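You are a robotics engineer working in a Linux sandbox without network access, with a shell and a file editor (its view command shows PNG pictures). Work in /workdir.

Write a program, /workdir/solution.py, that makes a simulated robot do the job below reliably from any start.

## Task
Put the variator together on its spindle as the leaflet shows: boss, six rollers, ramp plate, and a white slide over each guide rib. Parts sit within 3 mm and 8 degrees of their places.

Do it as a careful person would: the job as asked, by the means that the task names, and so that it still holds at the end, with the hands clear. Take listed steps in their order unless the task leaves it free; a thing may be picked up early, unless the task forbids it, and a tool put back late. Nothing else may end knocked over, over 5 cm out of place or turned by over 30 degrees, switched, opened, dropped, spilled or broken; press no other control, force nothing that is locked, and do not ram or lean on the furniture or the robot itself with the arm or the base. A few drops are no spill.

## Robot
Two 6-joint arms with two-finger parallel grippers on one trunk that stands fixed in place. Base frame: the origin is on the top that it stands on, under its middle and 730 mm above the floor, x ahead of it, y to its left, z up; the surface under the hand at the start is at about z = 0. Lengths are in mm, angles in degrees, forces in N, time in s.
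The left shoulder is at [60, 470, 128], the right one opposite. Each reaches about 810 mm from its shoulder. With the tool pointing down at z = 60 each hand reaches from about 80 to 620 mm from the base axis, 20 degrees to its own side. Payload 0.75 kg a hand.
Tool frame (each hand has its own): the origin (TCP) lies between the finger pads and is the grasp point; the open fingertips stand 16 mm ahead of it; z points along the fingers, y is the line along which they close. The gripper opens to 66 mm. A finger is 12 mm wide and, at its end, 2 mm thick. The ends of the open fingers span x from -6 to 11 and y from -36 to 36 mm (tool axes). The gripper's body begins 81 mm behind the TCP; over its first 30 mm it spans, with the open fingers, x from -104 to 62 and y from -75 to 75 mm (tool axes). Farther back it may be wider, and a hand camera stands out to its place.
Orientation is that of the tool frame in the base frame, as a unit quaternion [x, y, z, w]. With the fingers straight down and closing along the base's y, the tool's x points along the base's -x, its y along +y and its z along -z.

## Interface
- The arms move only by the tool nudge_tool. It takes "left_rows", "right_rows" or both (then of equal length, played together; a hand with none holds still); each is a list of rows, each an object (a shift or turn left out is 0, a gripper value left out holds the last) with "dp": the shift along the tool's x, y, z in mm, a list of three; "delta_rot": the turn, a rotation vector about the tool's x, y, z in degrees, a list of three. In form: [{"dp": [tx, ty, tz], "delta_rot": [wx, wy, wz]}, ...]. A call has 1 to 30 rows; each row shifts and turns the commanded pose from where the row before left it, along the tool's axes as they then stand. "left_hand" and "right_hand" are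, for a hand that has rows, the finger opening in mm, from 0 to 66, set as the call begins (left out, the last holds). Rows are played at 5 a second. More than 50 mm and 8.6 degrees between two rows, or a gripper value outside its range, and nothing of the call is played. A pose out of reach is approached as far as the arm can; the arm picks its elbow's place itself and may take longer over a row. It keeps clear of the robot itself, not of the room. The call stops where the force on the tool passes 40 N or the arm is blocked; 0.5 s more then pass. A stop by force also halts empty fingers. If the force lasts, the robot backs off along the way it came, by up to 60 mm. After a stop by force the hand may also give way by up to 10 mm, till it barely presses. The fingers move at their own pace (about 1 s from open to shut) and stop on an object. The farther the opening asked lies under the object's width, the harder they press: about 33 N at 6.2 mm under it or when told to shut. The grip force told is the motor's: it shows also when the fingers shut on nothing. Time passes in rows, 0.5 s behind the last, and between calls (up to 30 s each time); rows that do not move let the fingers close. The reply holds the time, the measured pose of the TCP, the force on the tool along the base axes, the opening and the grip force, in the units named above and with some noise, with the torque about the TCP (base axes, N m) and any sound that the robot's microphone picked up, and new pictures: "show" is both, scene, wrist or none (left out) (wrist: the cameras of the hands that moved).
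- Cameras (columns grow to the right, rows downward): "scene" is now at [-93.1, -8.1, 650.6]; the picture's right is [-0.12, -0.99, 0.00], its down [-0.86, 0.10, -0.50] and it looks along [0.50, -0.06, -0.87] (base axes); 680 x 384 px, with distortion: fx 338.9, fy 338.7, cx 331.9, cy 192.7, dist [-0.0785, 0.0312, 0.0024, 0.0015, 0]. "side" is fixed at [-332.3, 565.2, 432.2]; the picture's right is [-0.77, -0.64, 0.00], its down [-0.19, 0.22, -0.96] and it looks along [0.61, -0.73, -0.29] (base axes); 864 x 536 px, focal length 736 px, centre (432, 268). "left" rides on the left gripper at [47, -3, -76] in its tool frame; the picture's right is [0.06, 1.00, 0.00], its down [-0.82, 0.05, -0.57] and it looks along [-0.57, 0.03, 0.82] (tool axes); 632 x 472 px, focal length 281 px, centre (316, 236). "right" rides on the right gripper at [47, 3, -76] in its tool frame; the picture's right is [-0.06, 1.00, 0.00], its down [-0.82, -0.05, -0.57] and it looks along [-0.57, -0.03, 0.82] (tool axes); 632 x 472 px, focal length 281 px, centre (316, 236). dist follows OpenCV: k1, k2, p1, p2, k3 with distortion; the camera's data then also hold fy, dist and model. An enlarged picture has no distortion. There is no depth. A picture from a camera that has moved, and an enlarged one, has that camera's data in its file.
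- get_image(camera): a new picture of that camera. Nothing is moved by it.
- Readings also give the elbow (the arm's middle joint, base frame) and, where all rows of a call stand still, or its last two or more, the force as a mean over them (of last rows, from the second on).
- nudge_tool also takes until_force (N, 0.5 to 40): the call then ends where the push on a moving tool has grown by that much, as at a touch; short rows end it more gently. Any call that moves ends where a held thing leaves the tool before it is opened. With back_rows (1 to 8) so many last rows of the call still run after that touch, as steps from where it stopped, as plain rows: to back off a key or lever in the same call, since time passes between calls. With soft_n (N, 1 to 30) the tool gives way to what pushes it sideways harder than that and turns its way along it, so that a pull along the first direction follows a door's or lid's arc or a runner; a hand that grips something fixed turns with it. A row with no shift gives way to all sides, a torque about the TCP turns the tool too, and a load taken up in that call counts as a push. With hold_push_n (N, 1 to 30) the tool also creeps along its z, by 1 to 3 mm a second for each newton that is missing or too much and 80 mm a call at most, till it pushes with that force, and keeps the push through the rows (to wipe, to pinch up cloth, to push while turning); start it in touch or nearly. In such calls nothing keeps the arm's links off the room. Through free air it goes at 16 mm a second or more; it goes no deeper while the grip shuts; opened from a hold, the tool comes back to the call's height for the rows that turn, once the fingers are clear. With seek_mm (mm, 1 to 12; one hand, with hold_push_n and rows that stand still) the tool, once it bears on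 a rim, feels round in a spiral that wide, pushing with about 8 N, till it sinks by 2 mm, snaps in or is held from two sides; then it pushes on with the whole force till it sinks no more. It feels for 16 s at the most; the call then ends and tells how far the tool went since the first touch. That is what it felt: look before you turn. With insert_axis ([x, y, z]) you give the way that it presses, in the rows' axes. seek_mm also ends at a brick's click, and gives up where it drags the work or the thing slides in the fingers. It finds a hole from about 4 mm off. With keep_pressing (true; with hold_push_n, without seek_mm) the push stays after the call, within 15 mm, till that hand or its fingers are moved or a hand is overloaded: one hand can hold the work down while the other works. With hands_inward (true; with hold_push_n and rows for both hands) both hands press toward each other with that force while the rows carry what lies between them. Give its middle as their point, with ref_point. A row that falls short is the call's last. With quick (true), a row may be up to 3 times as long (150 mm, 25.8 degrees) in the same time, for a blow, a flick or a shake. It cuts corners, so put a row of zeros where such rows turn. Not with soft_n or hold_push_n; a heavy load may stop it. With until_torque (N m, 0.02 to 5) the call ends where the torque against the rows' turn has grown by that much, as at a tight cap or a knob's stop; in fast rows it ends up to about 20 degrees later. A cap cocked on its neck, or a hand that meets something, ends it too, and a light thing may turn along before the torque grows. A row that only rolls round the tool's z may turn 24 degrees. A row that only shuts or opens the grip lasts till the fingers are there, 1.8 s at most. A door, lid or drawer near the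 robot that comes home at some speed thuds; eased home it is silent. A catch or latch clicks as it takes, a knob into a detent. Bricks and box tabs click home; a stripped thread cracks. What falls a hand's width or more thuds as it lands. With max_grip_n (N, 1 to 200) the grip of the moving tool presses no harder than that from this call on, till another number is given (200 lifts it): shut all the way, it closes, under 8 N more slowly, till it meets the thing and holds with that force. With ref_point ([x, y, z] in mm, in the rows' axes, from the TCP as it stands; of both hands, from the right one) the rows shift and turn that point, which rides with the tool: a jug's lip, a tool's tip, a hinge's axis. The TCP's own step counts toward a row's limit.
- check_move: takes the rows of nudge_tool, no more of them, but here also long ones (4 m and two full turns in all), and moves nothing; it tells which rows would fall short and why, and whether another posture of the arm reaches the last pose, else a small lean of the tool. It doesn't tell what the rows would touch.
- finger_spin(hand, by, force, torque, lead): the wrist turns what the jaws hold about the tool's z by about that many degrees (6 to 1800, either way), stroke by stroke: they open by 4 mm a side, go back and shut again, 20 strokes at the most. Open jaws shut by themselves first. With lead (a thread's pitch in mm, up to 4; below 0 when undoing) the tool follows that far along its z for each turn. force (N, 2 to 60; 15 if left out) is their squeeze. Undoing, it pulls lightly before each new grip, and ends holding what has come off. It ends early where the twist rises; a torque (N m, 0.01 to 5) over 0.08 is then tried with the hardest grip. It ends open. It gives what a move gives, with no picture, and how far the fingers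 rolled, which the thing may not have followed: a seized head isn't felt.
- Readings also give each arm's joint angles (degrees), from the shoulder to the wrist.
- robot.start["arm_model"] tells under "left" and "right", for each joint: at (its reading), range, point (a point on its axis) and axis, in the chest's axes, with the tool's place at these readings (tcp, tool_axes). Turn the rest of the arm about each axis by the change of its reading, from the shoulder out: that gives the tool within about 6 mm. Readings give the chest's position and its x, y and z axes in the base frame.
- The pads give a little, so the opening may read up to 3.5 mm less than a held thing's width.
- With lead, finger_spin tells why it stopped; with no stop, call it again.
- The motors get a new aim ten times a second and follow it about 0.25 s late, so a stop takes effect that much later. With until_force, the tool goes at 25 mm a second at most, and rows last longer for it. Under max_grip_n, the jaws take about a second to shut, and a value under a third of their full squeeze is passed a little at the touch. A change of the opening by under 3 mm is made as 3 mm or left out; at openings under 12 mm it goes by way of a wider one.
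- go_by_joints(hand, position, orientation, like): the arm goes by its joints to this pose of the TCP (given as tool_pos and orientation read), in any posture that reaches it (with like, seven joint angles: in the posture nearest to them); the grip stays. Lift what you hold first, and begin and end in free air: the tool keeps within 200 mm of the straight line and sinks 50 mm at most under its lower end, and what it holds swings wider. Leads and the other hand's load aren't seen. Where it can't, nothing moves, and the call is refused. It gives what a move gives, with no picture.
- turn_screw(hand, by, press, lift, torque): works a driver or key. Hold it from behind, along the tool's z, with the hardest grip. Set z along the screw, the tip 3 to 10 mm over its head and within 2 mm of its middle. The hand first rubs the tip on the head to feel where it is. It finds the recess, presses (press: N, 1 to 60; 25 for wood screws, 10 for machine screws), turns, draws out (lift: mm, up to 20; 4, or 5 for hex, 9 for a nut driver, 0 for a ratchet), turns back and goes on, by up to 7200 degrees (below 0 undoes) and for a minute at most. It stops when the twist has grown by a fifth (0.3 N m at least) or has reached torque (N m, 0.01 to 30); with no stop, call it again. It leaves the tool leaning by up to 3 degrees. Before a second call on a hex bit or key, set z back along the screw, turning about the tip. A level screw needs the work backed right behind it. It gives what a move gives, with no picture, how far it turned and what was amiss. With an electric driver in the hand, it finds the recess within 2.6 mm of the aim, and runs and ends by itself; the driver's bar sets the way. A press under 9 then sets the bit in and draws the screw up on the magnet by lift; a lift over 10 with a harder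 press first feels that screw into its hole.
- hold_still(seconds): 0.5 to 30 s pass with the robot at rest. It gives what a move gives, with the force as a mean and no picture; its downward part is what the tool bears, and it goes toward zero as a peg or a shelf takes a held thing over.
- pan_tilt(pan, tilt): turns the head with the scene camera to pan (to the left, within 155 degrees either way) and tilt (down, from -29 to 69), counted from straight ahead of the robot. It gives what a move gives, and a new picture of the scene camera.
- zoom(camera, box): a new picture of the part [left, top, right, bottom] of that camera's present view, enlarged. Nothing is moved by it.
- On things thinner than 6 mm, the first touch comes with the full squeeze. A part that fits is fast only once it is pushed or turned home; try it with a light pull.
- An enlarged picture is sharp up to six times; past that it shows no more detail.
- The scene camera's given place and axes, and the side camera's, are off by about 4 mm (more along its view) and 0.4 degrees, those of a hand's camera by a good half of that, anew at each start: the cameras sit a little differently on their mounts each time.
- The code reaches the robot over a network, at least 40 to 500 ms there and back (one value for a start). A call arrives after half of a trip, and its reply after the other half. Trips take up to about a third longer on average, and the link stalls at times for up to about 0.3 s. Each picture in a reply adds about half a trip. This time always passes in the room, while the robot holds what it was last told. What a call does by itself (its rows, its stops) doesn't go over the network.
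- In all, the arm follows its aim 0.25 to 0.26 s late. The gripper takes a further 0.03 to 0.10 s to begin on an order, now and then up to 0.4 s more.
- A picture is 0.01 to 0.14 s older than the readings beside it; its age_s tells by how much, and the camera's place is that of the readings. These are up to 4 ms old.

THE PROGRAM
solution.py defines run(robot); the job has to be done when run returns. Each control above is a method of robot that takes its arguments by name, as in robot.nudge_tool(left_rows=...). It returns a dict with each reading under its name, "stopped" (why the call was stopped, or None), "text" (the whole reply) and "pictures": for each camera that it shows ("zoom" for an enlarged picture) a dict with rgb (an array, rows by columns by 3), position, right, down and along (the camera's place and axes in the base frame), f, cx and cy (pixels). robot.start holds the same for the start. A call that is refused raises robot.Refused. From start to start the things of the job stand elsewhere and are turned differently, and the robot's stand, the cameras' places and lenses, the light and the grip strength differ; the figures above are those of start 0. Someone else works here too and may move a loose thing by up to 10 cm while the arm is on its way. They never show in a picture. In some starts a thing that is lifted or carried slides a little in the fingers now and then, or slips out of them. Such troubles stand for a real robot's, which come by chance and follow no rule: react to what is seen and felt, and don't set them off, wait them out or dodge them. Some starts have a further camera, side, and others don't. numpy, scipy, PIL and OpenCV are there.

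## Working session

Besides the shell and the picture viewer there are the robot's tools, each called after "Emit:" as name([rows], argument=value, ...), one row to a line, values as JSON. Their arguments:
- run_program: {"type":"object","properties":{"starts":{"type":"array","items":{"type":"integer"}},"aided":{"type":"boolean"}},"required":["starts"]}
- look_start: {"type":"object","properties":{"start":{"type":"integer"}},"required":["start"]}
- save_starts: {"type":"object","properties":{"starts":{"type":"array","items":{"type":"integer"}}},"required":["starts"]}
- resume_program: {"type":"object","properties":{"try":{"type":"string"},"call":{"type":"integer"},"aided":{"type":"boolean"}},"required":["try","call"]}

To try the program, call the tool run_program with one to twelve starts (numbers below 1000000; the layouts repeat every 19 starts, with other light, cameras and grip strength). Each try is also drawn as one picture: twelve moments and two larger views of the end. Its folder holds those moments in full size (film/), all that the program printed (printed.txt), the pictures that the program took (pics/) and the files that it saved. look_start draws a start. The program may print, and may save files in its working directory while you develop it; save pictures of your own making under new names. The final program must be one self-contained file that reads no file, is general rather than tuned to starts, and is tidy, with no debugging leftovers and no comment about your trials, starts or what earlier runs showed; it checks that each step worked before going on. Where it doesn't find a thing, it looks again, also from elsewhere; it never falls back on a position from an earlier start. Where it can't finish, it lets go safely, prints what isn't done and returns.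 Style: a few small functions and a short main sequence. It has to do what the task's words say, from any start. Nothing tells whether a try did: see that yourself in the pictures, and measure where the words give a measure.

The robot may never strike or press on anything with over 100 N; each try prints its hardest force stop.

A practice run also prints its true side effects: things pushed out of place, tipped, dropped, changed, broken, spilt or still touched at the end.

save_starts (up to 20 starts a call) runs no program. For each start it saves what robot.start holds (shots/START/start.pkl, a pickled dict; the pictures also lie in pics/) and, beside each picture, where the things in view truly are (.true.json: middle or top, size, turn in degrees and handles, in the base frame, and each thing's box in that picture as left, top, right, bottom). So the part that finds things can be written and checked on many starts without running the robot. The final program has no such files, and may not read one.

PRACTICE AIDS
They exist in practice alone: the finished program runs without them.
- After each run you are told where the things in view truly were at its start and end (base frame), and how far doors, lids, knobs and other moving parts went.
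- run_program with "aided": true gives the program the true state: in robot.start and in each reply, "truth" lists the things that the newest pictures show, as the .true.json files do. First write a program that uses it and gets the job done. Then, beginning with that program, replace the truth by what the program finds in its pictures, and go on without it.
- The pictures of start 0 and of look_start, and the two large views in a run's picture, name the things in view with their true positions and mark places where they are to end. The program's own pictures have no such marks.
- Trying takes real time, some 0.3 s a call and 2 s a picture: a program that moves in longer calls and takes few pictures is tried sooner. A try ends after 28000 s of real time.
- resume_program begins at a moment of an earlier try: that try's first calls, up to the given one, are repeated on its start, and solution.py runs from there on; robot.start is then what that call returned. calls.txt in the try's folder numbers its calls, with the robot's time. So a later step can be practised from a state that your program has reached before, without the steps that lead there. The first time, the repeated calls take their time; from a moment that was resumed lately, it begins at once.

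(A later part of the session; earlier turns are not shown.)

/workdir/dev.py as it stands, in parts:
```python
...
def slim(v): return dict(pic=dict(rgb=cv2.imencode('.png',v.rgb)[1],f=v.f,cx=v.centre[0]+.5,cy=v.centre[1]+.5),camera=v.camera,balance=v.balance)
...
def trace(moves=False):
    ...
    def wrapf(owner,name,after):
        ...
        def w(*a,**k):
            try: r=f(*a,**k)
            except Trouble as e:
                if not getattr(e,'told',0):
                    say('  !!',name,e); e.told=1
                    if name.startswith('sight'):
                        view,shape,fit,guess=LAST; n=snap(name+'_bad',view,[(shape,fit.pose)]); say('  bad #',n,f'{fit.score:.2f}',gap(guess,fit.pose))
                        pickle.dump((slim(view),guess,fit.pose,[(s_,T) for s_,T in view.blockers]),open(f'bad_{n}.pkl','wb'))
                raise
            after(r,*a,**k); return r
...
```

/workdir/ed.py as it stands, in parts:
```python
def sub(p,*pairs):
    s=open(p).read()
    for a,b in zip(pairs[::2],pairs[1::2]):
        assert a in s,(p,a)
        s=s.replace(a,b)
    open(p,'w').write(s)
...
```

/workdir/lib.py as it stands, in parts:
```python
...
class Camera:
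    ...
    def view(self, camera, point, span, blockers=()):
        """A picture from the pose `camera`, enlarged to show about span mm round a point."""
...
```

```bash
cd /workdir && cat src/d_arm* src/e_survey* src/f_plan*
```

```text
# -------------------------------------------------------- cameras and arms

SWING_HEIGHT = 138


class Camera:
    def __init__(self, robot, name):
        self.robot, self.name, self.lens = robot, name, robot.start['pictures'][name]
        self.balance = white_balance(self.lens['rgb'])

    def view(self, camera, point, span, blockers=()):
        """A picture from the pose `camera`, enlarged to show about span mm round a point."""
        x, y, depth = apply(inv(camera), point)
        flat, k = np.array([x, y]) / max(depth, 1), self.lens.get('dist', (0, 0))
        flat *= 1 + k[0] * (flat @ flat) + k[1] * (flat @ flat) ** 2
        size, f = np.array(self.lens['rgb'].shape[1::-1]), self.lens['f']
        half = size / 2 * np.clip(span * f / max(depth, 1) / size[1], 1 / 6, 1)
        middle = (flat * f + (self.lens['cx'], self.lens['cy'])).clip(half, size - half)
        box = np.r_[middle - half, middle + half].round().astype(int).tolist()
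        picture = self.robot.zoom(camera=self.name, box=box)['pictures']['zoom']
        return View(picture, camera, blockers, self.balance)


def lag(change):
    """How far each joint's aim has to lie beyond the angle wanted, after this change."""
    falling, rising = np.array([[-0.08, -2.1, -0.8, -0.25, -0.12, -0.27], [0.08, -0.12, -0.1, 0.28, 0.15, 0.22]])
    return falling + (rising - falling) * np.clip(0.5 + change / 0.6, 0, 1)


def reading(reply, side):
    return pose(reply[side + '_tool_pos'], Rotation.from_quat(reply[side + '_orientation']).as_matrix())


class Arm:
    """An arm that is told true tool poses.

    Its flaws (stand, joint offsets, camera mount) are fitted to its views of the pulley.
    """
    SPREAD = np.array([8, 8, 8, 0.3, 0.3, 1, 1, 0.7, 0.7, 3, 3, 3, 2, 2, 2, 0.2, 0.2, 0.2])

    def __init__(self, robot, side):
        self.robot, self.side, self.camera = robot, side, Camera(robot, side)
        self.mount = inv(reading(robot.start, side)) @ camera_pose(self.camera.lens)
        self.flaws, self.sightings, self.mishaps = np.zeros(18), [], []
        self.note(robot.start)
        self.aim, self.trim = self.joints, np.zeros(6)

    def note(self, reply):
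        self.joints = inverse(self.side, reading(reply, self.side))
        self.width = reply[self.side + '_width']

    def arrive(self, reply, aim):
        self.note(reply)
        self.aim = aim
        if reply['stopped'] or any('out of reach' in key for key in reply):
            self.aim = self.joints + lag(1)
            raise Trouble(f'the {self.side} arm was stopped ({reply["stopped"] or "out of reach"})')

    def tool_at(self, joints, flaws):
        return twist(flaws[:6]) @ forward(self.side, joints + flaws[6:12])

    def camera_at(self, joints, flaws):
        return self.tool_at(joints, flaws) @ self.mount @ twist(flaws[12:])

    @property
    def tool(self):
        return self.tool_at(self.joints, self.flaws)

    def joints_for(self, T):
        return inverse(self.side, inv(twist(self.flaws[:6])) @ T) - self.flaws[6:12]

    def leeway(self, T):
        """Degrees left to the nearest joint limit, or till the elbow swings out over the table's edge."""
        q = self.joints_for(T)
        outboard = -UPPER_ARM[2] * np.sin(np.radians(q[:2])).prod()
        return min((q - JOINT_LOW).min(), (JOINT_HIGH - q).min(), (ELBOW_ROOM - outboard) / 5)

    def look(self, point, span, blockers=()):
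        return self.camera.view(self.camera_at(self.joints, self.flaws), point, span,
                                [(finger_shape(self.width), self.tool), *blockers])

    def learn(self, view, seen, truly):
        """Refit the flaws, knowing that what the view shows at `seen` truly is at `truly`."""
        self.sightings.append((self.joints, inv(view.camera) @ seen, inv(truly)))

        def errors(x):
            return np.r_[x, np.ravel([untwist(back @ self.camera_at(q, x * self.SPREAD) @ local)
                                      for q, local, back in self.sightings]) / 0.15]
        self.flaws = least_squares(errors, self.flaws / self.SPREAD, max_nfev=8).x * self.SPREAD

    def rows(self, aims):
        poses = [forward(self.side, q) for q in [self.aim, *aims]]
        steps = [untwist(inv(a) @ b) for a, b in zip(poses, poses[1:])]
        return {self.side + '_rows': [{'dp': v[:3].tolist(), 'delta_rot': v[3:].tolist()} for v in steps]}

    def allows(self, *poses):
        """Whether the robot will go through these poses without meeting itself."""
        stops = [self.aim] + [self.joints_for(T) for T in poses]
        aims = [q for a, b in zip(stops, stops[1:]) for q in np.linspace(a, b, 7)[1:]]
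        return not any('fall short' in key for key in self.robot.check_move(**self.rows(aims)))

    def play(self, aims, opening=None, **options):
        if opening is not None:
            options[self.side + '_hand'] = float(opening)
        self.arrive(self.robot.nudge_tool(**self.rows(aims), **options), aims[-1])

    def grip(self, opening):
        self.play([self.aim] * 3, opening)

    def swing(self, q):
        """Go by the joints to these angles; tells whether the robot found a way."""
        aim = q + lag(q - self.joints)
        T = forward(self.side, aim)
        try:
            reply = self.robot.go_by_joints(
                hand=self.side, position=T[:3, 3].tolist(), like=np.insert(aim, 2, 0).tolist(),
                orientation=Rotation.from_matrix(T[:3, :3]).as_quat().tolist())
        except self.robot.Refused:
            return False
        self.trim = np.zeros(6)
        self.arrive(reply, aim)
        return True

    def travel(self, goal, splits=2):
        """Swing to a pose in free air, in stages if the way would sag or isn't found."""
        q = self.joints_for(goal)
        halfway = self.tool_at((self.joints + q) / 2, self.flaws)
        sag = max(0, min(self.tool[2, 3], goal[2, 3], SWING_HEIGHT) - halfway[2, 3])
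        if (sag < 8 or not splits) and self.swing(q):
            return
        if not splits:
            self.mishaps.append(goal)
            raise Trouble(f'the {self.side} arm finds no way to its goal')
        self.travel(raised(halfway, sag + 10), splits - 1)
        self.travel(goal, splits - 1)

    def move(self, goal, speed=60, opening=None):
        """Take up the joints' slack, then go straight to a pose at about speed mm/s."""
        start = self.tool
        way = gap(start, goal)
        n = int(min(max(5 * norm(way[:3]) / speed, norm(way[3:]) / 4), 24)) + 1
        path = np.array([self.joints_for(moved(start, way * k / n)) for k in range(n + 1)])
        aims = path + lag(path[-1] - path[0])
        slack = np.linspace(self.aim, aims[0], int(min(1.5 * abs(aims[0] - self.aim).max(), 3)) + 1)
        self.play(np.vstack([slack[1:], aims[1:], aims[-1]]), opening)

    def step(self, goal):
        """A slow move that makes up for the errors met since the last swing."""
        self.move(moved(goal, self.trim), 25)
        return gap(goal, self.tool)

    def approach(self, goal, tolerances, along=(0, 0, -1)):
        """Come to a pose in free air, again and again till it is hit within the tolerances."""
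        for attempt in range(5):
            for back in (25, 12, 0):
                T = pose(-back * np.array(along)) @ goal
                rising = T[2, 3] > self.tool[2, 3]
                off = self.step(T)
                self.trim -= 0.6 * off.clip(-2, 2) * [1, 1, 0.6, 0, 0, 1] * (not rising)
            if (abs(off[:3] @ goal[:3, :3]) < np.multiply(tolerances, 1 + attempt / 4)).all():
                return True
        return False


# ------------------------------------------------------- what is on the table

Part = namedtuple('Part', 'kind pose rest astray', defaults=[False])
HOLDER_TOP = 8
WORK_MIDDLE = np.array([250, -120, 0])


def grow(mask, pixels):
    disc = cv2.getStructuringElement(cv2.MORPH_ELLIPSE, (2 * pixels + 1, 2 * pixels + 1))
    return cv2.dilate(mask.astype(np.uint8), disc) > 0


def patches(mask, least=4):
    count, labels, stats, _ = cv2.connectedComponentsWithStats(mask.astype(np.uint8))
    return [labels == k for k in range(1, count) if stats[k, cv2.CC_STAT_AREA] >= least]


def pixels_of(mask):
    return np.argwhere(mask)[:, ::-1]


def covered(view, things, margin):
    mask = np.zeros(view.rgb.shape[:2], bool)
    for shape, T in things:
        mask |= view.cover(shape, T)
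    return grow(mask, margin)


def hints(view, kind):
    """Points where a part of this kind may lie, the likeliest first."""
    masks, found = view.masks, []
    for patch in patches(grow(masks[kind.colour], 1) & ~covered(view, view.blockers, 1)):
        point = view.point(pixels_of(patch).mean(0), kind.rests[0][2, 3])
        area = (patch & masks[kind.colour]).sum() / view.scale(point) ** 2
        if kind.area[0] < area < kind.area[1]:
            around = grow(patch, 5) & ~grow(patch, 2)
            bare = (masks['mat'] | masks['wood'])[around].mean()
            if bare > 0.15:
                doubt = norm(point - WORK_MIDDLE) / 600 - bare
                found.append((doubt + masks['white'][patch].mean() * (kind is BOSS), tuple(point)))
    return [np.array(point) for _, point in sorted(found)]


def pulley_hints(view):
    """Where light grey discs of the pulley's size stand free."""
    scale = view.scale(view.point(view.size / 2, RIM_HEIGHT))
    radius = norm(np.indices((int(180 * scale),) * 2) - 90 * scale, axis=0) / scale
    disc, ring = np.float32(radius < 48), np.float32((radius > 65) & (radius < 90))
    votes = (cv2.filter2D(np.float32(view.masks['grey']) + view.masks['white'], -1, disc / disc.sum())
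             - 3 * cv2.filter2D(np.float32(view.masks['grey']), -1, ring / ring.sum()))
    for _ in range(3):
        peak = cv2.minMaxLoc(votes)[3]
        yield view.point(peak, RIM_HEIGHT - 5) + (0, 0, 5)
        cv2.circle(votes, peak, int(60 * scale), -9, -1)


def is_round(kind, rest):
    """Whether the part looks the same however it is turned on the table."""
    return kind in (BOSS, ROLLER) and abs(kind.rests[rest][2, 2]) > 0.5


def likeness(view, kind, fit):
    """A fit's score, marked down if the part is mostly hidden or has the wrong colour."""
    outline = view.cover(kind.shape, fit.pose)
    shown = outline & ~covered(view, view.blockers, 0)
    masks = view.masks
    tinted = masks[kind.colour] if kind in (ROLLER, PLATE) else masks['grey'] | masks['mat']
    return (fit.score * min(1, 0.4 + (tinted & shown).sum() / (shown.sum() + 1))
            * min(1, 0.5 + shown.sum() / (outline.sum() + 1)))


def recognise(view, kind, point):
    """The part that rests near this point, and a score for how sure that is."""
    options = []
    for rest, lying in enumerate(kind.rests):
        period = 1 if is_round(kind, rest) else {PLATE: 120, SLIDE: 360}.get(kind, 180)
        place = view.point(view.pixels(point), lying[2, 3]) * [1, 1, 0]
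        guesses = [pose(place) @ turn('z', yaw) @ lying for yaw in range(0, period, 12)]
        fit = locate(view, kind.shape, guesses, max(kind.sizes) * 0.7, (20, 20, 0.3, 0.5, 0.5, 20))
        options.append((likeness(view, kind, fit) - 0.04 * (rest > 0), rest, fit.pose))
    score, rest, T = max(options)
    return score, resting(view, kind, rest, T, wood_around(view, kind, T) > 0.45)


def wood_around(view, kind, T):
    outline = view.cover(kind.shape, T)
    around = grow(outline, 6) & ~grow(outline, 2) & ~covered(view, view.blockers, 0)
    return view.masks['wood'][around].sum() / (around.sum() + 1)


def resting(view, kind, rest, T, on_holder):
    """The part that the view shows at about T, set level on the mat or on the roller holder."""
    yaw = 0 if is_round(kind, rest) else yaw_between(kind, kind.rests[rest], T)
    level = turn('z', yaw) @ kind.rests[rest]
    top = np.array([0, 0, level[2, 3]])
    place = view.point(view.pixels(T[:3, 3] + top), 2 * top[2] + HOLDER_TOP * on_holder) - top
    return Part(kind, pose(place, level[:3, :3]), rest)


def yaw_between(kind, A, B):
    """The turn about the vertical that brings a part from pose A to about pose B."""
    k = 2 if kind in (BOSS, ROLLER) else np.argmin(abs(A[2, :3]))
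    return wrap(heading(B[:, k]) - heading(A[:, k]))


class Obstacles:
    """What a view shows on the table, as upright prisms, together with things of known shape."""
    CELL, CORNER, COUNT = 2.0, np.array([-200, -700]), (500, 650)
    HEIGHTS = (HOLDER_TOP + 2, 18, 40, 90, 400)

    def __init__(self, view, known, ignored=()):
        self.known, masks = known, view.masks
        things = ~masks['mat'] & ~covered(view, [*known, *ignored, *view.blockers], 3)
        things = ~grow(~things, 1)
        flat = ~grow(~(masks['wood'] | masks['gold']), 1)
        heights = np.where(things & flat, np.where(masks['wood'], *self.HEIGHTS[:2]), 0)
        for patch in patches(things & ~flat):
            spread = view.point(pixels_of(patch), 0)
            size = np.sqrt(len(spread)) / view.scale(spread.mean(0))
            cut_off = patch[[0, -1]].any() and size > 50
            heights[patch] = self.HEIGHTS[4 if cut_off else np.searchsorted((9, 25, 50, 130), size)]
        cells = np.moveaxis(np.indices(self.COUNT), 0, -1) * self.CELL + self.CORNER
        at = view.pixels(np.insert(cells, 2, 0, axis=2)).astype(np.float32)
        heights = cv2.remap(heights.astype(np.float32), at, None, cv2.INTER_NEAREST)
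        self.fields = [self.CELL * (cv2.distanceTransform(np.uint8(heights != h), cv2.DIST_L2, 3)
                                    - cv2.distanceTransform(np.uint8(heights == h), cv2.DIST_L2, 3))
                       for h in self.HEIGHTS]

    def beside(self, points):
        """For each class of height, how far the points are from such things, seen from above."""
        i, j = ((points[:, :2] - self.CORNER) / self.CELL).round().astype(int).T
        return [field[i.clip(0, self.COUNT[0] - 1), j.clip(0, self.COUNT[1] - 1)] for field in self.fields]

    def spots(self):
        """Three bare places on the mat that both arms reach with ease."""
        spots, found = np.array(list(itertools.product(range(110, 290, 15), range(-190, 50, 15), (0.0,)))), []
        room = np.min(self.beside(spots) + [norm(spots[:, :2] - T[:2, 3], axis=1) - 60 for _, T in self.known], 0)
        for _ in range(3):
            found.append(spots[np.argmax(room)])
            room[norm(spots - found[-1], axis=1) < 50] = 0
        return found

    def room(self, T, opening):
        """The least gap between the hand at T and anything else; the first known thing is the pulley."""
        points = apply(T, np.r_[GRIPPER_POINTS, finger_points(opening)])
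        z = points[:, 2]
        body = points[:len(GRIPPER_POINTS)] - self.known[0][1][:3, 3]
        gaps = [z.min(), np.maximum(norm(body[:, :2], axis=1) - 64, body[:, 2] - 38).min()]
        gaps += [np.maximum(side + 0.2 * z, z - h).min() for side, h in zip(self.beside(points), self.HEIGHTS)]
        for shape, place in self.known:
            near = points[norm(points - place[:3, 3], axis=1) < 80]
            gaps += [shape.distance(apply(inv(place), near)).min()] if len(near) else []
        return min(gaps)


# ---------------------------------------------------------------- planning

Grip = namedtuple('Grip', 'cost arm tool width')
Drop = namedtuple('Drop', 'cost target seat')
GRIP_GAP, RELEASE_GAP = 8, 4


def above(T):
    return raised(T, SWING_HEIGHT - T[2, 3])


def behind(T):
    """Back along the fingers, to the height at which the arm swings freely."""
    return T @ shift(z=(SWING_HEIGHT - T[2, 3]) / T[2, 2])


def lean_of(T):
    return heading([-T[2, 2], -T[2, 0]])


def strain(arm, T, start, opening, obstacles):
    """How awkward it is to come from start to the pose T; infinite if it can't be done."""
    leeway = min(arm.leeway(T), arm.leeway(start))
    if leeway < 3:
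        return np.inf
    room = min(obstacles.room(T, opening), obstacles.room(start, opening))
    failed = sum(norm(gap(U, V) / [30, 30, 30, 8, 8, 8]) < 1 for U in (T, start) for V in arm.mishaps)
    return 30 / leeway + 0.08 * abs(lean_of(T)) + 10 * np.exp(-room / 2) + 8 * failed if room > -3 else np.inf


def grips(part, arms, obstacles):
    """All ways to take a resting part, the easiest first."""
    kind, found = part.kind, []
    point = apply(part.pose, kind.hold)
    point[2] = max(point[2], part.pose[2, 3] - kind.rests[part.rest][2, 3] + 6)
    first = yaw_between(kind, kind.rests[part.rest], part.pose)
    yaws = range(0, 360, 15) if is_round(kind, part.rest) or kind is PLATE else first + np.arange(4) * 90
    for arm, yaw, lean in itertools.product(arms, yaws, (0, 10, -10, 20, -20, 35, -35, 45, -45, 55)):
        T = tool_pose(point, yaw, lean) @ pose(-TIP)
        closing = abs(T[:3, 1] @ part.pose[:3, :3])
        width = kind.sizes[np.argmax(closing)]
        skew = np.arccos(min(1, max(closing[2], closing[:2].max() if kind is SLIDE else norm(closing[:2]))))
        cost = strain(arm, T, behind(T), width + GRIP_GAP, obstacles) + 0.1 * max(lean - 20, 0) + 30 * skew
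        found += [Grip(cost, arm, T, width)] if cost < np.inf else []
    return sorted(found, key=lambda grip: grip.cost)


def best_seat(arm, kind, held, seats, obstacles):
    """The easiest of the free seats for a part that has the pose `held` in the tool's frame."""
    options = [Drop(np.inf, None, None)]
    for (number, seat), twin in itertools.product(seats.items(), kind.twins):
        T = raised(seat @ twin, kind.drop) @ inv(held)
        if T[2, 2] < -0.8:
            cost = strain(arm, T, above(T), kind.width + RELEASE_GAP, obstacles)
            options.append(Drop(cost, seat @ twin, number))
    return min(options, key=lambda drop: drop.cost)


def rest_of(kind, T):
    if kind in (BOSS, ROLLER):
        return int(np.argmin([abs(abs(T[2, 2]) - abs(rest[2, 2])) for rest in kind.rests]))
    return int(np.argmax([rest[2, :3] @ T[2, :3] for rest in kind.rests]))


def quarter_turns(rest):
    """How often a part that rests like this has to be tipped before it can be fitted."""
    return (0, 1, 1, 1, 1, 2)[rest]


def no_worse(part, T):
    return quarter_turns(rest_of(part.kind, T)) <= quarter_turns(part.rest)


def righted(part, T):
    return quarter_turns(rest_of(part.kind, T)) < quarter_turns(part.rest)


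def turned_round(part, T):
    return rest_of(part.kind, T) == part.rest and 55 < untwist(T @ inv(part.pose))[5] < 125


def best_spot(part, grip, obstacles, suits):
    """Where and how to set a part down so that suits(part, its new pose) holds."""
    held, options = inv(grip.tool) @ part.pose, [Drop(np.inf, None, None)]
    for spot, yaw, tip in itertools.product(obstacles.spots, range(0, 360, 30), (0, 90, -90)):
        lean = lean_of(grip.tool) + tip
        target = tool_pose(spot, yaw, lean) @ held
        if abs(lean) < 56 and suits(part, target):
            target[:3, 3] = spot + part.kind.rests[rest_of(part.kind, target)][:3, 3]
            T = target @ inv(held)
            options.append(Drop(strain(grip.arm, T, behind(T), grip.width + GRIP_GAP, obstacles),
                                target, None))
    return min(options, key=lambda drop: drop.cost)


def ranked(options):
    return sorted((option for option in options if option[0] < np.inf), key=lambda option: option[0])


def plans(part, arms, seats, obstacles):
    """Costs, grips and drops, the best first: straight to a seat, or by way of the mat."""
    def detours(choice, suits, extra):
        drops = [(grip, best_spot(part, grip, obstacles, suits)) for grip in choice[:16]]
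        return [(grip.cost + drop.cost + extra, grip, drop) for grip, drop in drops]

    kind, ways, options = part.kind, grips(part, arms, obstacles), []
    if part.rest and not part.astray:
        yield from ranked(detours([grip for grip in ways if abs(lean_of(grip.tool)) > 30], righted, 8))[:8]
        yield from ranked(detours(ways, turned_round, 30))[:8]
        return
    direct = [grip for grip in ways if grip.arm.side == 'right' and grip.width == kind.width]
    for grip in direct[:0 if part.astray else {ROLLER: 3, BOSS: 8}.get(kind, 40)]:
        drop = best_seat(grip.arm, kind, inv(grip.tool) @ part.pose, seats, obstacles)
        options.append((grip.cost + drop.cost, grip, drop))
    if not any(cost < 12 for cost, _, _ in options):
        options += detours(ways, no_worse, 8)
    yield from ranked(options)[:12]
```

```bash
cd /workdir && cat src/g_bench* src/h_skills* src/i_main*
```

```text
# ------------------------------------------------------------ the work bench

class Bench:
    """The robot, its arms and cameras, and what is known of the pulley and the parts."""

    def __init__(self, robot):
        self.robot, self.scene = robot, Camera(robot, 'scene')
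        self.right, self.left = self.arms = [Arm(robot, side) for side in SIGN]
        self.head, self.head_flaw, self.pulley, self.obstacles = None, np.eye(4), None, None
        self.fitted, self.decoys, self.strays = {}, [], []
        self.load, self.unchecked, self.misses = None, None, 0

    def due(self):
        """The first kind of part that still has a free seat."""
        return next((kind for kind in ORDER if self.free_seats(kind)), None)

    def things(self):
        return [(PULLEY, self.pulley)] + [(kind.shape, T) for (kind, _), T in self.fitted.items()]

    def free_seats(self, kind):
        return {k: self.pulley @ seat for k, seat in enumerate(kind.seats) if (kind, k) not in self.fitted}

    def park(self, arms=None):
        for arm in arms or self.arms:
            home = tool_pose((280, -390 * SIGN[arm.side], 270), 0)
            if norm(gap(arm.tool, home)[:3]) > 60:
                arm.travel(home)

    def turn_head(self, pan, tilt):
        if self.head is None or self.head[0] != (pan, tilt):
            self.head = (pan, tilt), camera_pose(self.robot.pan_tilt(pan=pan, tilt=tilt)['pictures']['scene'])

    def look(self, point, span):
        blockers = self.things() if self.pulley is not None else []
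        return self.scene.view(self.head[1] @ self.head_flaw, point, span, blockers)

    def overview(self, pan=-8, tilt=60):
        self.park()
        self.turn_head(pan, tilt)
        return self.look(apply(self.head[1], (0, 0, 750)), 600)


def find_pulley(bench):
    """Find the pulley, and true up the scene camera by its known height and level."""
    for pan, tilt in ((-8, 60), (-30, 55), (20, 55)):
        for point in pulley_hints(bench.overview(pan, tilt)):
            view = bench.look(point, 190)
            fit = locate(view, PULLEY, [pose(point) @ turn('z', a) for a in range(0, 120, 6)], 35,
                         (40, 40, 20, 2, 2, 10))
            if fit.score > 0.58:
                middle = view.point(view.pixels(fit.pose[:3, 3]), RIM_HEIGHT)
                bench.pulley = pose(middle) @ turn('z', heading(fit.pose[:, 0]))
                bench.head_flaw = inv(view.camera) @ bench.pulley @ inv(fit.pose) @ view.camera
                return
    raise Trouble('the pulley is nowhere to be seen')


def viewpoint(point, yaw, lean, distance):
    """A tool pose whose camera sees the point past the fingers, from that distance."""
    return tool_pose(point, yaw, lean) @ shift(0.2 * distance - 47, 0, 76 - distance)


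def sight_pulley(bench, arm, view):
    """Calibrate the arm on a view of the pulley."""
    slack = (30, 30, 30, 10, 10, 10)
    for turns, radius in (((0,), 6), ((-1.5, 1.5), 25), ((-4, 0, 4), 45))[len(arm.sightings) < 3:]:
        guesses = [moved(bench.pulley, np.r_[0, 0, 0, v]) for v in itertools.product(turns, repeat=3)]
        fit = locate(view, PULLEY, guesses, radius, slack, keep=8)
        fit = refine([view], PULLEY, fit.pose, fit.pose, slack)
        if fit.score > 0.58:
            return arm.learn(view, fit.pose, bench.pulley)


def calibrate(bench, arm):
    """Look at the pulley from several sides until the arm knows its flaws."""
    outward = heading(bench.pulley[:3, 3] - shoulder(arm.side))
    wanted = len(arm.sightings) + 5
    for yaw, lean, distance in ((0, 20, 210), (100, 0, 180), (140, -20, 170), (-100, -20, 170),
                                (0, 45, 190), (-40, 35, 200), (40, 35, 200), (0, 35, 280),
                                (-60, 30, 250), (60, 30, 250), (0, 0, 170), (-140, 0, 170)):
        T = viewpoint(bench.pulley[:3, 3], outward + yaw, lean, distance)
        if len(arm.sightings) < wanted and arm.leeway(T) > 3:
            arm.travel(T)
            arm.grip(66)
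            sight_pulley(bench, arm, arm.look(bench.pulley[:3, 3], 175, bench.things()[1:]))
    if len(arm.sightings) < 3:
        raise Trouble(f'the {arm.side} hand camera does not find the pulley')


def parts_in(bench, kind, overview, look):
    """The parts of this kind that an overview shows on the table, each looked at closely."""
    for point in hints(overview, kind):
        key = np.r_[point, overview.camera[:3, 3] / 10]
        if not any(k is kind and norm(key - known) < 4 for k, known in bench.decoys):
            score, part = recognise(look(point, 170 if kind is PLATE else 80), kind, point)
            distance = norm((part.pose - bench.pulley)[:2, 3])
            if distance > 58 and score > (0.48 if distance < 400 else 0.6):
                yield part
            else:
                bench.decoys.append((kind, key))


def loose_parts(bench, kind, overview):
    """The parts of this kind, sought from the head, then from over the pulley, then to the sides."""
    yield from parts_in(bench, kind, overview, bench.look)
    arm = bench.right
    look = functools.partial(arm.look, blockers=bench.things())
    for offset, yaw, lean in (((70, -30, 0), 150, -25), ((40, 50, 0), 40, 30)):
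        point = bench.pulley[:3, 3] + offset
        if arm.leeway(T := viewpoint(point, yaw, lean, 230)) > 3:
            arm.travel(T)
            arm.grip(66)
            yield from list(parts_in(bench, kind, look(point, 400), look))
    for pan in (30, -45):
        yield from parts_in(bench, kind, bench.overview(pan), bench.look)


# ------------------------------------------------------------------ checking

def pulley_error(bench, view):
    """The small shift by which the view shows the pulley off its known place."""
    fit = locate(view, PULLEY, [bench.pulley], 2, (0.3, 0.3, 0.1, 0.05, 0.05, 0.1))
    return fit.pose @ inv(bench.pulley) if fit.score > 0.4 else np.eye(4)


def close_views(bench):
    """The pulley as the right hand's camera sees it from two sides."""
    arm, middle, views = bench.right, bench.pulley[:3, 3], []
    bench.park([bench.left])
    for yaw in (100, -100):
        arm.travel(viewpoint(middle, heading(middle - shoulder(arm.side)) + yaw, 0, 190))
        arm.grip(66)
        views.append(view := arm.look(middle, 150, bench.things()))
        view.camera = inv(pulley_error(bench, view)) @ view.camera
    return views


def shown_in(views, kind, fit):
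    """A fit's score, marked down unless every view shows the part's colour there."""
    colour = 'grey' if kind is SLIDE else kind.colour
    tinted = [view.masks[colour][view.cover(kind.shape, fit.pose)] for view in views]
    return fit.score * min(1, 0.3 + 1.1 * min(pixels.sum() / (len(pixels) + 1) for pixels in tinted))


def hub_is_filled(views, seat):
    """Whether the boss's top face is about as light as the hub round it; an empty hub is a dark pit."""
    shades = []
    for view, T in itertools.product(views, spins(10)):
        if abs(wrap(heading(apply(inv(seat @ T), view.camera[:3, 3])))) < 130:
            u, v = view.pixels(apply(seat @ T, [(9.3, 0, 19), (14, 0, 13.9)])).astype(int).T
            shades.append(view.image[v, u].mean(1) @ (1, -1))
    return np.median(shades) > -0.6


def in_seat(views, kind, seat):
    """The pose of the part that the views show in this seat, if they show one."""
    fit = refine(views, kind.shape, seat, seat, (3, 3, 3, 5, 5, 5))
    off = untwist(inv(seat) @ fit.pose)
    if shown_in(views, kind, fit) > kind.sure and norm(off[:3]) < 2.4 and norm(off[3:]) < 7:
        return fit.pose if kind is not BOSS or hub_is_filled(views, seat) else None


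def stray_hints(bench, views, kind):
    """Points over the pulley at which both views show the kind's colour, fitted parts aside."""
    grid = apply(bench.pulley, np.mgrid[-52:53:2, -52:53:2, 0:26:2].reshape(3, -1).T)
    grid = grid[norm((grid - bench.pulley[:3, 3])[:, :2], axis=1) < 52] + (0, 0, kind.seats[0][2, 3])
    votes = np.ones(len(grid))
    for view in views:
        fitted = covered(view, [thing for thing in bench.things() if thing[0] is kind.shape], 3)
        blur = 0.5 * kind.radius * view.scale(bench.pulley[:3, 3])
        u, v = view.pixels(grid).astype(int).clip(0, view.size - 1).T
        votes *= cv2.GaussianBlur(np.float32(view.masks[kind.colour] & ~fitted), (0, 0), blur)[v, u]
    for _ in range(4):
        if votes.max() > 0.1:
            yield (point := grid[votes.argmax()])
            votes[norm((grid - point)[:, :2], axis=1) < 1.6 * kind.radius] = 0


def find_stray(bench, views, kind, point):
    """The best fit of a part that lies anyhow near this point, or is stuck over a seat."""
    step, first = 6 if kind is PLATE else 20, views[0]
    tilts = [np.eye(4)] + [turn(axis, angle) for axis in 'xy' for angle in (-step, step)]
    guesses = [pose(point, (spin @ tilt @ rest)[:3, :3])
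               for spin in spins(step) for tilt in tilts for rest in kind.rests]
    rough = sorted((slide_over(first, kind.shape, T, 8) for T in guesses), key=lambda fit: -fit.score)
    starts = [pose(first.point(first.pixels(T[:3, 3]), T[2, 3] + rise), T[:3, :3])
              for _, T in rough[:10] for rise in (-8, -4, 0, 4, 8)]
    starts += [raised(seat, rise) for seat in bench.free_seats(kind).values() for rise in range(2, 18, 2)
               if norm((point - seat[:3, 3])[:2]) < 12]
    fits = [refine(views, kind.shape, T, T, (10, 10, 10, 20, 20, 20)) for T in starts]
    return best(Fit(shown_in(views, kind, fit), fit.pose) for fit in fits if can_lie(bench, kind, fit.pose))


def can_lie(bench, kind, T):
    """Whether there is room on the pulley for a loose part at T."""
    local = (inv(bench.pulley) @ T)[:3, 3]
    things = bench.things() + [(part.kind.shape, part.pose) for part in bench.strays]
    taken = np.any([shape.distance(apply(inv(U) @ T, kind.body)) < 0 for shape, U in things], axis=0)
    on_spindle = norm(local[:2]) < 12 and kind in (ROLLER, SLIDE)
    return norm(local[:2]) < 58 and local[2] > kind.seats[0][2, 3] - 3 and taken.mean() < 0.08 and not on_spindle


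def notch_offset(bench, seat):
    """How far the plate's notch lies to the left of the rib under this slide seat."""
    local = inv(seat) @ bench.fitted[PLATE, 0]
    return local[1, 3] + np.radians(wrap(heading(local[:, 0]), 120)) * SLIDE.seats[0][0, 3]


def plate_is_askew(bench):
    """Whether the plate is turned so far that the slides' feet cannot enter its notches."""
    seats = bench.free_seats(SLIDE).values()
    return len(seats) == 3 and abs(np.mean([notch_offset(bench, seat) for seat in seats])) > 0.9


def inspect(bench, latest):
    """See which seats are truly filled, from the latest kind of part down, and what lies astray."""
    views, bench.strays = close_views(bench), []
    for kind in ORDER[ORDER.index(latest)::-1]:
        bench.fitted = {key: T for key, T in bench.fitted.items() if key[0] is not kind}
        for view in views:
            view.blockers[1:] = bench.things()
        bench.fitted.update({(kind, k): T for k, seat in bench.free_seats(kind).items()
                             if (T := in_seat(views, kind, seat)) is not None})
        if bench.free_seats(kind) and kind is not BOSS:
            for point in stray_hints(bench, views, kind):
                if (fit := find_stray(bench, views, kind, point)).score > 0.42 - 0.04 * min(bench.misses, 3):
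                    bench.strays.append(Part(kind, fit.pose, rest_of(kind, fit.pose), True))
        if kind is PLATE and (bench.strays or not bench.free_seats(PLATE)):
            if not bench.strays and plate_is_askew(bench):
                bench.strays.append(Part(PLATE, bench.fitted.pop((PLATE, 0)), 0, True))
            break
    bench.unchecked = None


# ------------------------------------------------------------------ handling

Load = namedtuple('Load', 'part grip held')


def sight_part(bench, arm, part):
    """The part as the hand camera sees it from close by."""
    kind, spread = part.kind, max(part.kind.sizes)
    view = arm.look(part.pose[:3, 3], 150 if kind is PLATE else 3 * spread + 30, bench.things())
    guesses = [moved(part.pose, np.array([0, 0, z, 0, 0, yaw])) for z in (0, -5, 5) for yaw in (0, -8, 8)]
    fit = locate(view, kind.shape, guesses, 18, (20, 20, 3, 1, 1, 15))
    if likeness(view, kind, fit) < 0.42:
        raise Trouble(f'the {kind.name} is not where it was')
    signs = [T[2, 3] - kind.rests[part.rest][2, 3] > HOLDER_TOP / 2 for T in (part.pose, fit.pose)]
    return resting(view, kind, part.rest, fit.pose, sum(signs) + (wood_around(view, kind, fit.pose) > 0.3) > 1)


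def line_up(bench, part, grip):
    """Hover over a part till the hand camera finds it under the fingers; gives it and the grip's pose."""
    arm, T = grip.arm, grip.tool
    arm.travel(behind(T))
    for _ in range(3):
        arm.move(T @ shift(z=-45), opening=grip.width + GRIP_GAP)
        if part.astray:
            return part, T
        part, before = sight_part(bench, arm, part), part.pose
        turned = wrap(yaw_between(part.kind, before, part.pose), 180) * (not is_round(part.kind, part.rest))
        T = moved(T, np.r_[(part.pose - before)[:3, 3], 0, 0, turned])
        if norm((part.pose - before)[:3, 3]) < 7:
            return part, T
    raise Trouble(f'the {part.kind.name} does not lie still')


def holds(arm, width):
    return width - 4 < arm.width < width + 1.5


def check_hold(load):
    if not holds(load.grip.arm, load.grip.width):
        raise Trouble(f'the {load.part.kind.name} is no longer in the fingers as it was taken')


def pick(bench, part, grip):
    """Take a part, draw it clear of the pulley's flange, and lift it."""
    arm = grip.arm
    part, T = line_up(bench, part, grip)
    if not arm.approach(T, (1.5, 1.5, 1.3 + 2 * part.astray), T[:3, 2]):
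        raise Trouble(f'the fingers do not get down to the {part.kind.name}')
    held = inv(T) @ part.pose
    held[[0, 2], 3] = apply(inv(arm.tool), part.pose[:3, 3])[[0, 2]]
    arm.grip(0)
    if not holds(arm, grip.width + 2 * part.astray):
        arm.grip(grip.width + GRIP_GAP)
        raise Trouble(f'the fingers have not closed on the {part.kind.name}')
    bench.load = Load(part, grip._replace(width=arm.width + 1) if part.astray else grip, held)
    bench.unchecked = part.kind
    away = (part.pose - bench.pulley)[:3, 3] * (1, 1, 0)
    overhang = 0 if part.astray else max(0, 62 + part.kind.radius - norm(away))
    T = pose(away / norm(away) * overhang) @ T
    arm.move(raised(T, 8), 30)
    arm.move(above(T) if part.astray else behind(T), 90)
    check_hold(bench.load)


def sight_held(arm, view, kind, held):
    """The held part's pose in the tool's frame, as the hand camera sees it."""
    slack, axes = (0.7, 0.4, 1.5, 0.3, 2, 3 if kind is PLATE else 1), arm.tool[:3, :3]
    turns = range(-60, 60, 2) if kind is PLATE else (0,)
    fit = locate(view, kind.shape, [arm.tool @ held @ turn('z', a) for a in turns], 5, slack, axes)
    if fit.score < 0.3:
        raise Trouble(f'the {kind.name} is not seen in the fingers')
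    return inv(arm.tool) @ fit.pose


def back_off(arm):
    """Up and out of whatever the fingers are in."""
    if arm.tool[2, 3] < SWING_HEIGHT - 15:
        arm.move(above(arm.tool) if arm.leeway(above(arm.tool)) > 1 else behind(arm.tool), 90)


def let_go(bench):
    (part, grip, _), bench.load = bench.load, None
    with contextlib.suppress(Trouble):
        grip.arm.grip(grip.width + RELEASE_GAP + 10 * (part.kind is PLATE))
        grip.arm.move(grip.arm.tool @ shift(z=-20), 30)
    with contextlib.suppress(Trouble):
        back_off(grip.arm)


def sink(arm, T):
    """Go down to T, bearing only lightly on what is in the way; gives the height left."""
    for height in np.arange(arm.tool[2, 3] - T[2, 3] - 14, 7, -14):
        if arm.step(raised(T, height))[2] > 5:
            return arm.tool[2, 3] - T[2, 3]
    for push in (0, 2, 4):
        before = arm.tool[2, 3]
        arm.step(raised(T, -push))
        if not 1.5 < (height := arm.tool[2, 3] - T[2, 3]) < 9 or before - arm.tool[2, 3] < 0.7:
            break
    return height


def set_down(bench, target):
    """Put the held part on the mat."""
    arm, T = bench.load.grip.arm, target @ inv(bench.load.held)
    arm.travel(behind(T))
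    arm.approach(raised(T, 10), (3, 3, 3))
    sink(arm, T)
    let_go(bench)


def insert(bench, drop):
    """Bring the held part over its seat, line it up by sight, and lower it in."""
    arm, kind, held = bench.right, bench.load.part.kind, bench.load.held
    over = raised(drop.target, kind.entry + 12)
    outward = turn('z', heading((drop.target - bench.pulley)[:2, 3]))
    arm.travel(max(above(over @ inv(held)), raised(over @ inv(held), 15), key=lambda T: T[2, 3]))
    notch = notch_offset(bench, drop.target) if kind is SLIDE else 0
    for aside in [*sorted((0, 2, -2), key=lambda aside: abs(aside - 4 * notch)), 0]:
        check_hold(bench.load)
        arm.move(over @ inv(held))
        view = arm.look((arm.tool @ held)[:3, 3], 130, bench.things())
        held = sight_held(arm, view, kind, held)
        view.blockers[1] = kind.shape, arm.tool @ held
        T = pulley_error(bench, view) @ drop.target @ inv(held)
        arm.approach(raised(T, kind.entry + 3), (1, 0.6, 2.5))
        if sink(arm, pose(apply(outward, (kind.snug, aside, kind.drop))) @ T) < kind.spare:
            check_hold(bench.load)
            bench.fitted[kind, drop.seat] = drop.target
            return let_go(bench)
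    raise Trouble(f'the {kind.name} does not go in')


# ------------------------------------------------------------------- the job

Move = namedtuple('Move', 'cost part grip drop obstacles')


def best_move(bench, part, overview):
    """The easiest way to bring this part on that the robot can make."""
    obstacles = Obstacles(overview, bench.things(), [(part.kind.shape, part.pose)])
    arms = [bench.right] if part.astray else bench.arms
    for cost, grip, drop in plans(part, arms, bench.free_seats(part.kind), obstacles):
        bench.park()
        ends = [grip.tool] + [drop.target @ inv(part.pose) @ grip.tool] * (drop.seat is None)
        if all(grip.arm.allows(behind(T), T) for T in ends):
            return Move(cost, part, grip, drop, obstacles)
    return Move(np.inf, part, None, None, obstacles)


def next_move(bench):
    """What to take next: a part that lies astray on the pulley, else one of the kind that is due."""
    overview, kind, moves = bench.overview(), bench.due(), []
    strays, bench.strays = bench.strays, []
    for part in strays or loose_parts(bench, kind, overview):
        moves.append(best_move(bench, part, overview))
        least = min(move.cost for move in moves)
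        if least < 25 or least < np.inf and len(moves) >= len(bench.free_seats(kind)):
            break
    if all(move.cost == np.inf for move in moves):
        bench.decoys, bench.unchecked = [], strays[0].kind if strays else kind
        bench.misses += 1
        raise Trouble(f'no {kind.name} is seen that can be taken')
    return min(moves, key=lambda move: move.cost)


def advance(bench):
    """Take one part to its seat, or to a place on the mat from where it can be."""
    _, part, grip, drop, bench.obstacles = next_move(bench)
    bench.park()
    bench.unchecked = part.kind if part.astray else None
    if len(grip.arm.sightings) < 3:
        return calibrate(bench, grip.arm)
    pick(bench, part, grip)
    bench.misses = 0
    if drop.seat is None:
        set_down(bench, drop.target)
    else:
        insert(bench, drop)
    if bench.free_seats(part.kind) and not part.astray:
        bench.unchecked = None


def free_hands(bench):
    """Raise both hands, and put whatever is still held on the mat."""
    for arm in bench.arms:
        back_off(arm)
    if bench.load and bench.load.grip.arm.width > 5:
        part, grip, _ = bench.load
        spot = best_spot(part, grip, bench.obstacles, no_worse)
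        set_down(bench, part.pose if spot.target is None else spot.target)
    bench.load = None


def step(bench):
    """Do whatever comes next; tells whether the variator is seen to be complete."""
    free_hands(bench)
    if bench.pulley is None:
        find_pulley(bench)
    if len(bench.right.sightings) < 3:
        calibrate(bench, bench.right)
    if bench.unchecked:
        inspect(bench, bench.unchecked)
    if not bench.due():
        return True
    advance(bench)
    return False


def run(robot):
    bench, setbacks = Bench(robot), 0
    for _ in range(80):
        try:
            if setbacks > 15 or step(bench):
                break
        except Trouble as trouble:
            print('Setback:', trouble)
            setbacks += 1
            for arm in bench.arms:
                arm.mishaps.append(arm.tool)
    with contextlib.suppress(Trouble):
        free_hands(bench)
        bench.park()
    for kind in ORDER:
        if missing := sum((kind, k) not in bench.fitted for k in range(len(kind.seats))):
            print(f'Not fitted: {missing} x {kind.name}')
```

```bash
cd /workdir && cat ed.py summ.sh && cat exp.py && python3 - <<'E'
from ed import *
sub('dev.py',"""                        pickle.dump((slim(view),guess,fit.pose,[(s_,T) for s_,T in view.blockers]),open(f'bad_{n}.pkl','wb'))\n""","")
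E
tail -30 runs/039_start18/printed.txt | cut -c1-200
```

```text
def sub(p,*pairs):
    s=open(p).read()
    for a,b in zip(pairs[::2],pairs[1::2]):
        assert a in s,(p,a)
        s=s.replace(a,b)
    open(p,'w').write(s)
def between(p,a,b,new):
    s=open(p).read(); i=s.index(a); j=s.index(b,i) if b else len(s)
    open(p,'w').write(s[:i]+new+s[j:])
#!/bin/bash
for d in "$@"; do echo "== $d"; grep -E "Setback|Not fitted|Traceback|Error|ASTRAY|SAG|DROP|REFUSED|rest [1-5] +(right|left)|sink False|approach False|stray .*#" $d/printed.txt | cut -c1-170 | head -${N:-24}; done
_run=run
def run(robot):
    trace(); robot=Proxy(robot)
    try: _run(robot)
    finally: print(('.'*100+'\n')*0+" "*2600)
 627.7   recognise slide 0.72 [279.   3.   8.] rest 0
 627.7 PLAN slide [279.   3.   8.] rest 0  right yaw 26 lean 0 w 16 cost 1.6 -> seat 2 [ 337. -119.   61.] lean 0 cost 5.6
 633.8   !! sight_part the slide is not where it was
Setback: the slide is not where it was
 638.0   recognise slide 0.72 [279.   3.   8.] rest 0
 638.0 PLAN slide [279.   3.   8.] rest 0  right yaw 26 lean 0 w 16 cost 1.6 -> seat 2 [ 337. -119.   61.] lean 0 cost 5.6
 643.9   !! sight_part the slide is not where it was
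Setback: the slide is not where it was
 648.2   recognise slide 0.71 [279.   3.   8.] rest 0
 648.2 PLAN slide [279.   3.   8.] rest 0  right yaw 26 lean 0 w 16 cost 1.6 -> seat 2 [ 337. -119.   61.] lean 0 cost 5.6
 654.4   !! sight_part the slide is not where it was
Setback: the slide is not where it was
 658.7   recognise slide 0.72 [279.   3.   8.] rest 0
 658.7 PLAN slide [279.   3.   8.] rest 0  right yaw 26 lean 0 w 16 cost 1.6 -> seat 2 [ 337. -119.   61.] lean 0 cost 5.6
 665.0   !! sight_part the slide is not where it was
Setback: the slide is not where it was
 669.4   recognise slide 0.71 [279.   3.   8.] rest 0
 669.4 PLAN slide [279.   3.   8.] rest 0  right yaw 26 lean 0 w 16 cost 1.6 -> seat 2 [ 337. -119.   61.] lean 0 cost 5.6
 675.8   !! sight_part the slide is not where it was
Setback: the slide is not where it was
 680.1   recognise slide 0.71 [279.   3.   8.] rest 0
 680.1 PLAN slide [279.   3.   8.] rest 0  right yaw 26 lean 0 w 16 cost 1.6 -> seat 2 [ 337. -119.   61.] lean 0 cost 5.6
 686.4   !! sight_part the slide is not where it was
Setback: the slide is not where it was
 690.7   recognise slide 0.71 [279.   3.   8.] rest 0
 690.7 PLAN slide [279.   3.   8.] rest 0  right yaw 26 lean 0 w 16 cost 1.6 -> seat 2 [ 337. -119.   61.] lean 0 cost 5.6
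 696.9   !! sight_part the slide is not where it was
Setback: the slide is not where it was
Not fitted: 2 x slide
                                                                                                                                                                                                        
```

```bash
cd /workdir && grep -h "  sight_part #" runs/03[0-9]*/printed.txt | awk '{print $5}' | sort | uniq -c | head -20; grep -H -B1 -A1 "!! sight_part" runs/0*/printed.txt | grep -v start18 | cut -c1-220 | head -40; grep -h "seated" runs/03[89]*/printed.txt | awk '{k=($3=="ramp")?"plate":$3; o=($3=="ramp")?1:0; if($(4+o)=="True") print k,$(5+o),$(6+o)}' | sort | awk '{if($1!=p){n=0}; p=$1; if(n++<6) print}'
```

```text
      1 0.44
      2 0.46
      3 0.47
      2 0.48
      8 0.49
      3 0.50
      4 0.51
      5 0.52
      5 0.53
      6 0.54
      2 0.55
      7 0.56
     11 0.57
     16 0.58
     25 0.59
     19 0.60
     18 0.61
     16 0.62
     15 0.63
     15 0.64
runs/022_start29/printed.txt- 138.2     move 60 [172.1  50.9  70. ] off [-0.12 -0.74 -1.87 -0.18] F [1.  1.2 2.2] w 22.0
runs/022_start29/printed.txt: 138.2   !! sight_part the roller is not where it was
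runs/022_start29/printed.txt-the roller is not where it was
--
runs/029_start4/printed.txt- 190.4 PLAN roller [444. -44.   9.] rest 0 right yaw 162 lean -10 w 14 cost 3.1 -> seat 0 [345. -44.  43.] lean 15 cost 7.7
runs/029_start4/printed.txt: 196.9   !! sight_part the roller is not where it was
runs/029_start4/printed.txt- 202.2   recognise roller 0.67 [397.  50.   9.] rest 0
--
runs/029_start6/printed.txt- 125.7 PLAN roller [ 327. -160.    9.] rest 0 right yaw 35 lean 0 w 14 cost 2.0 -> seat 5 [313. -77.  43.] lean -15 cost 7.6
runs/029_start6/printed.txt: 131.1   !! sight_part the roller is not where it was
runs/029_start6/printed.txt- 135.1   recognise roller 0.68 [347.  -5.   9.] rest 0
--
runs/030_start3/printed.txt- 154.6 PLAN roller [ 188. -170.    9.] rest 0 right yaw 70 lean -10 w 14 cost 2.3 -> seat 1 [324. -54.  43.] lean 15 cost 7.9
runs/030_start3/printed.txt: 160.1   !! sight_part the roller is not where it was
runs/030_start3/printed.txt- 164.6   recognise roller 0.63 [ 239. -136.    9.] rest 0
--
runs/034_start11/printed.txt- 357.3 PLAN ramp plate [ 435. -280.    0.] rest 0  right yaw 45 lean 0 w 28 cost 1.7 -> seat 0 [335. -73.  58.] lean 0 cost 1.1
runs/034_start11/printed.txt: 362.5   !! sight_part the ramp plate is not where it was
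runs/034_start11/printed.txt-Setback: the ramp plate is not where it was
--
runs/034_start7/printed.txt- 385.6 PLAN roller [ 357. -189.    7.] rest 1  right yaw -75 lean -35 w 18 cost 6.0 -> seat None [ 140. -145.    9.] lean 55 cost 11.7
runs/034_start7/printed.txt: 393.6   !! sight_part the roller is not where it was
runs/034_start7/printed.txt-Setback: the roller is not where it was
--
runs/039_start10/printed.txt- 173.5 PLAN roller [ 483. -161.    9.] rest 0  right yaw 168 lean 0 w 14 cost 2.3 -> seat 0 [351. -47.  43.] lean 15 cost 7.9
runs/039_start10/printed.txt: 180.6   !! sight_part the roller is not where it was
runs/039_start10/printed.txt-Setback: the roller is not where it was
--
runs/039_start17/printed.txt- 409.5 PLAN roller [169. -12.   9.] rest 0  right yaw 63 lean 0 w 14 cost 1.0 -> seat 3 [ 326. -144.   43.] lean -15 cost 8.3
runs/039_start17/printed.txt: 416.2   !! sight_part the roller is not where it was
runs/039_start17/printed.txt-Setback: the roller is not where it was
--
--
--
--
--
--
--
--
--
boss 0.56 0.56
boss 0.57 0.57
boss 0.58 0.58
boss 0.59 0.59
boss 0.59 0.59
boss 0.59 0.59
plate 0.61 0.61
plate 0.62 0.62
plate 0.62 0.62
plate 0.62 0.62
plate 0.65 0.65
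plate 0.66 0.66
roller 0.44 0.44
roller 0.46 0.46
roller 0.50 0.50
roller 0.50 0.50
roller 0.50 0.50
roller 0.51 0.51
slide 0.62 0.62
slide 0.62 0.62
slide 0.62 0.62
slide 0.64 0.64
slide 0.64 0.64
slide 0.65 0.65
```

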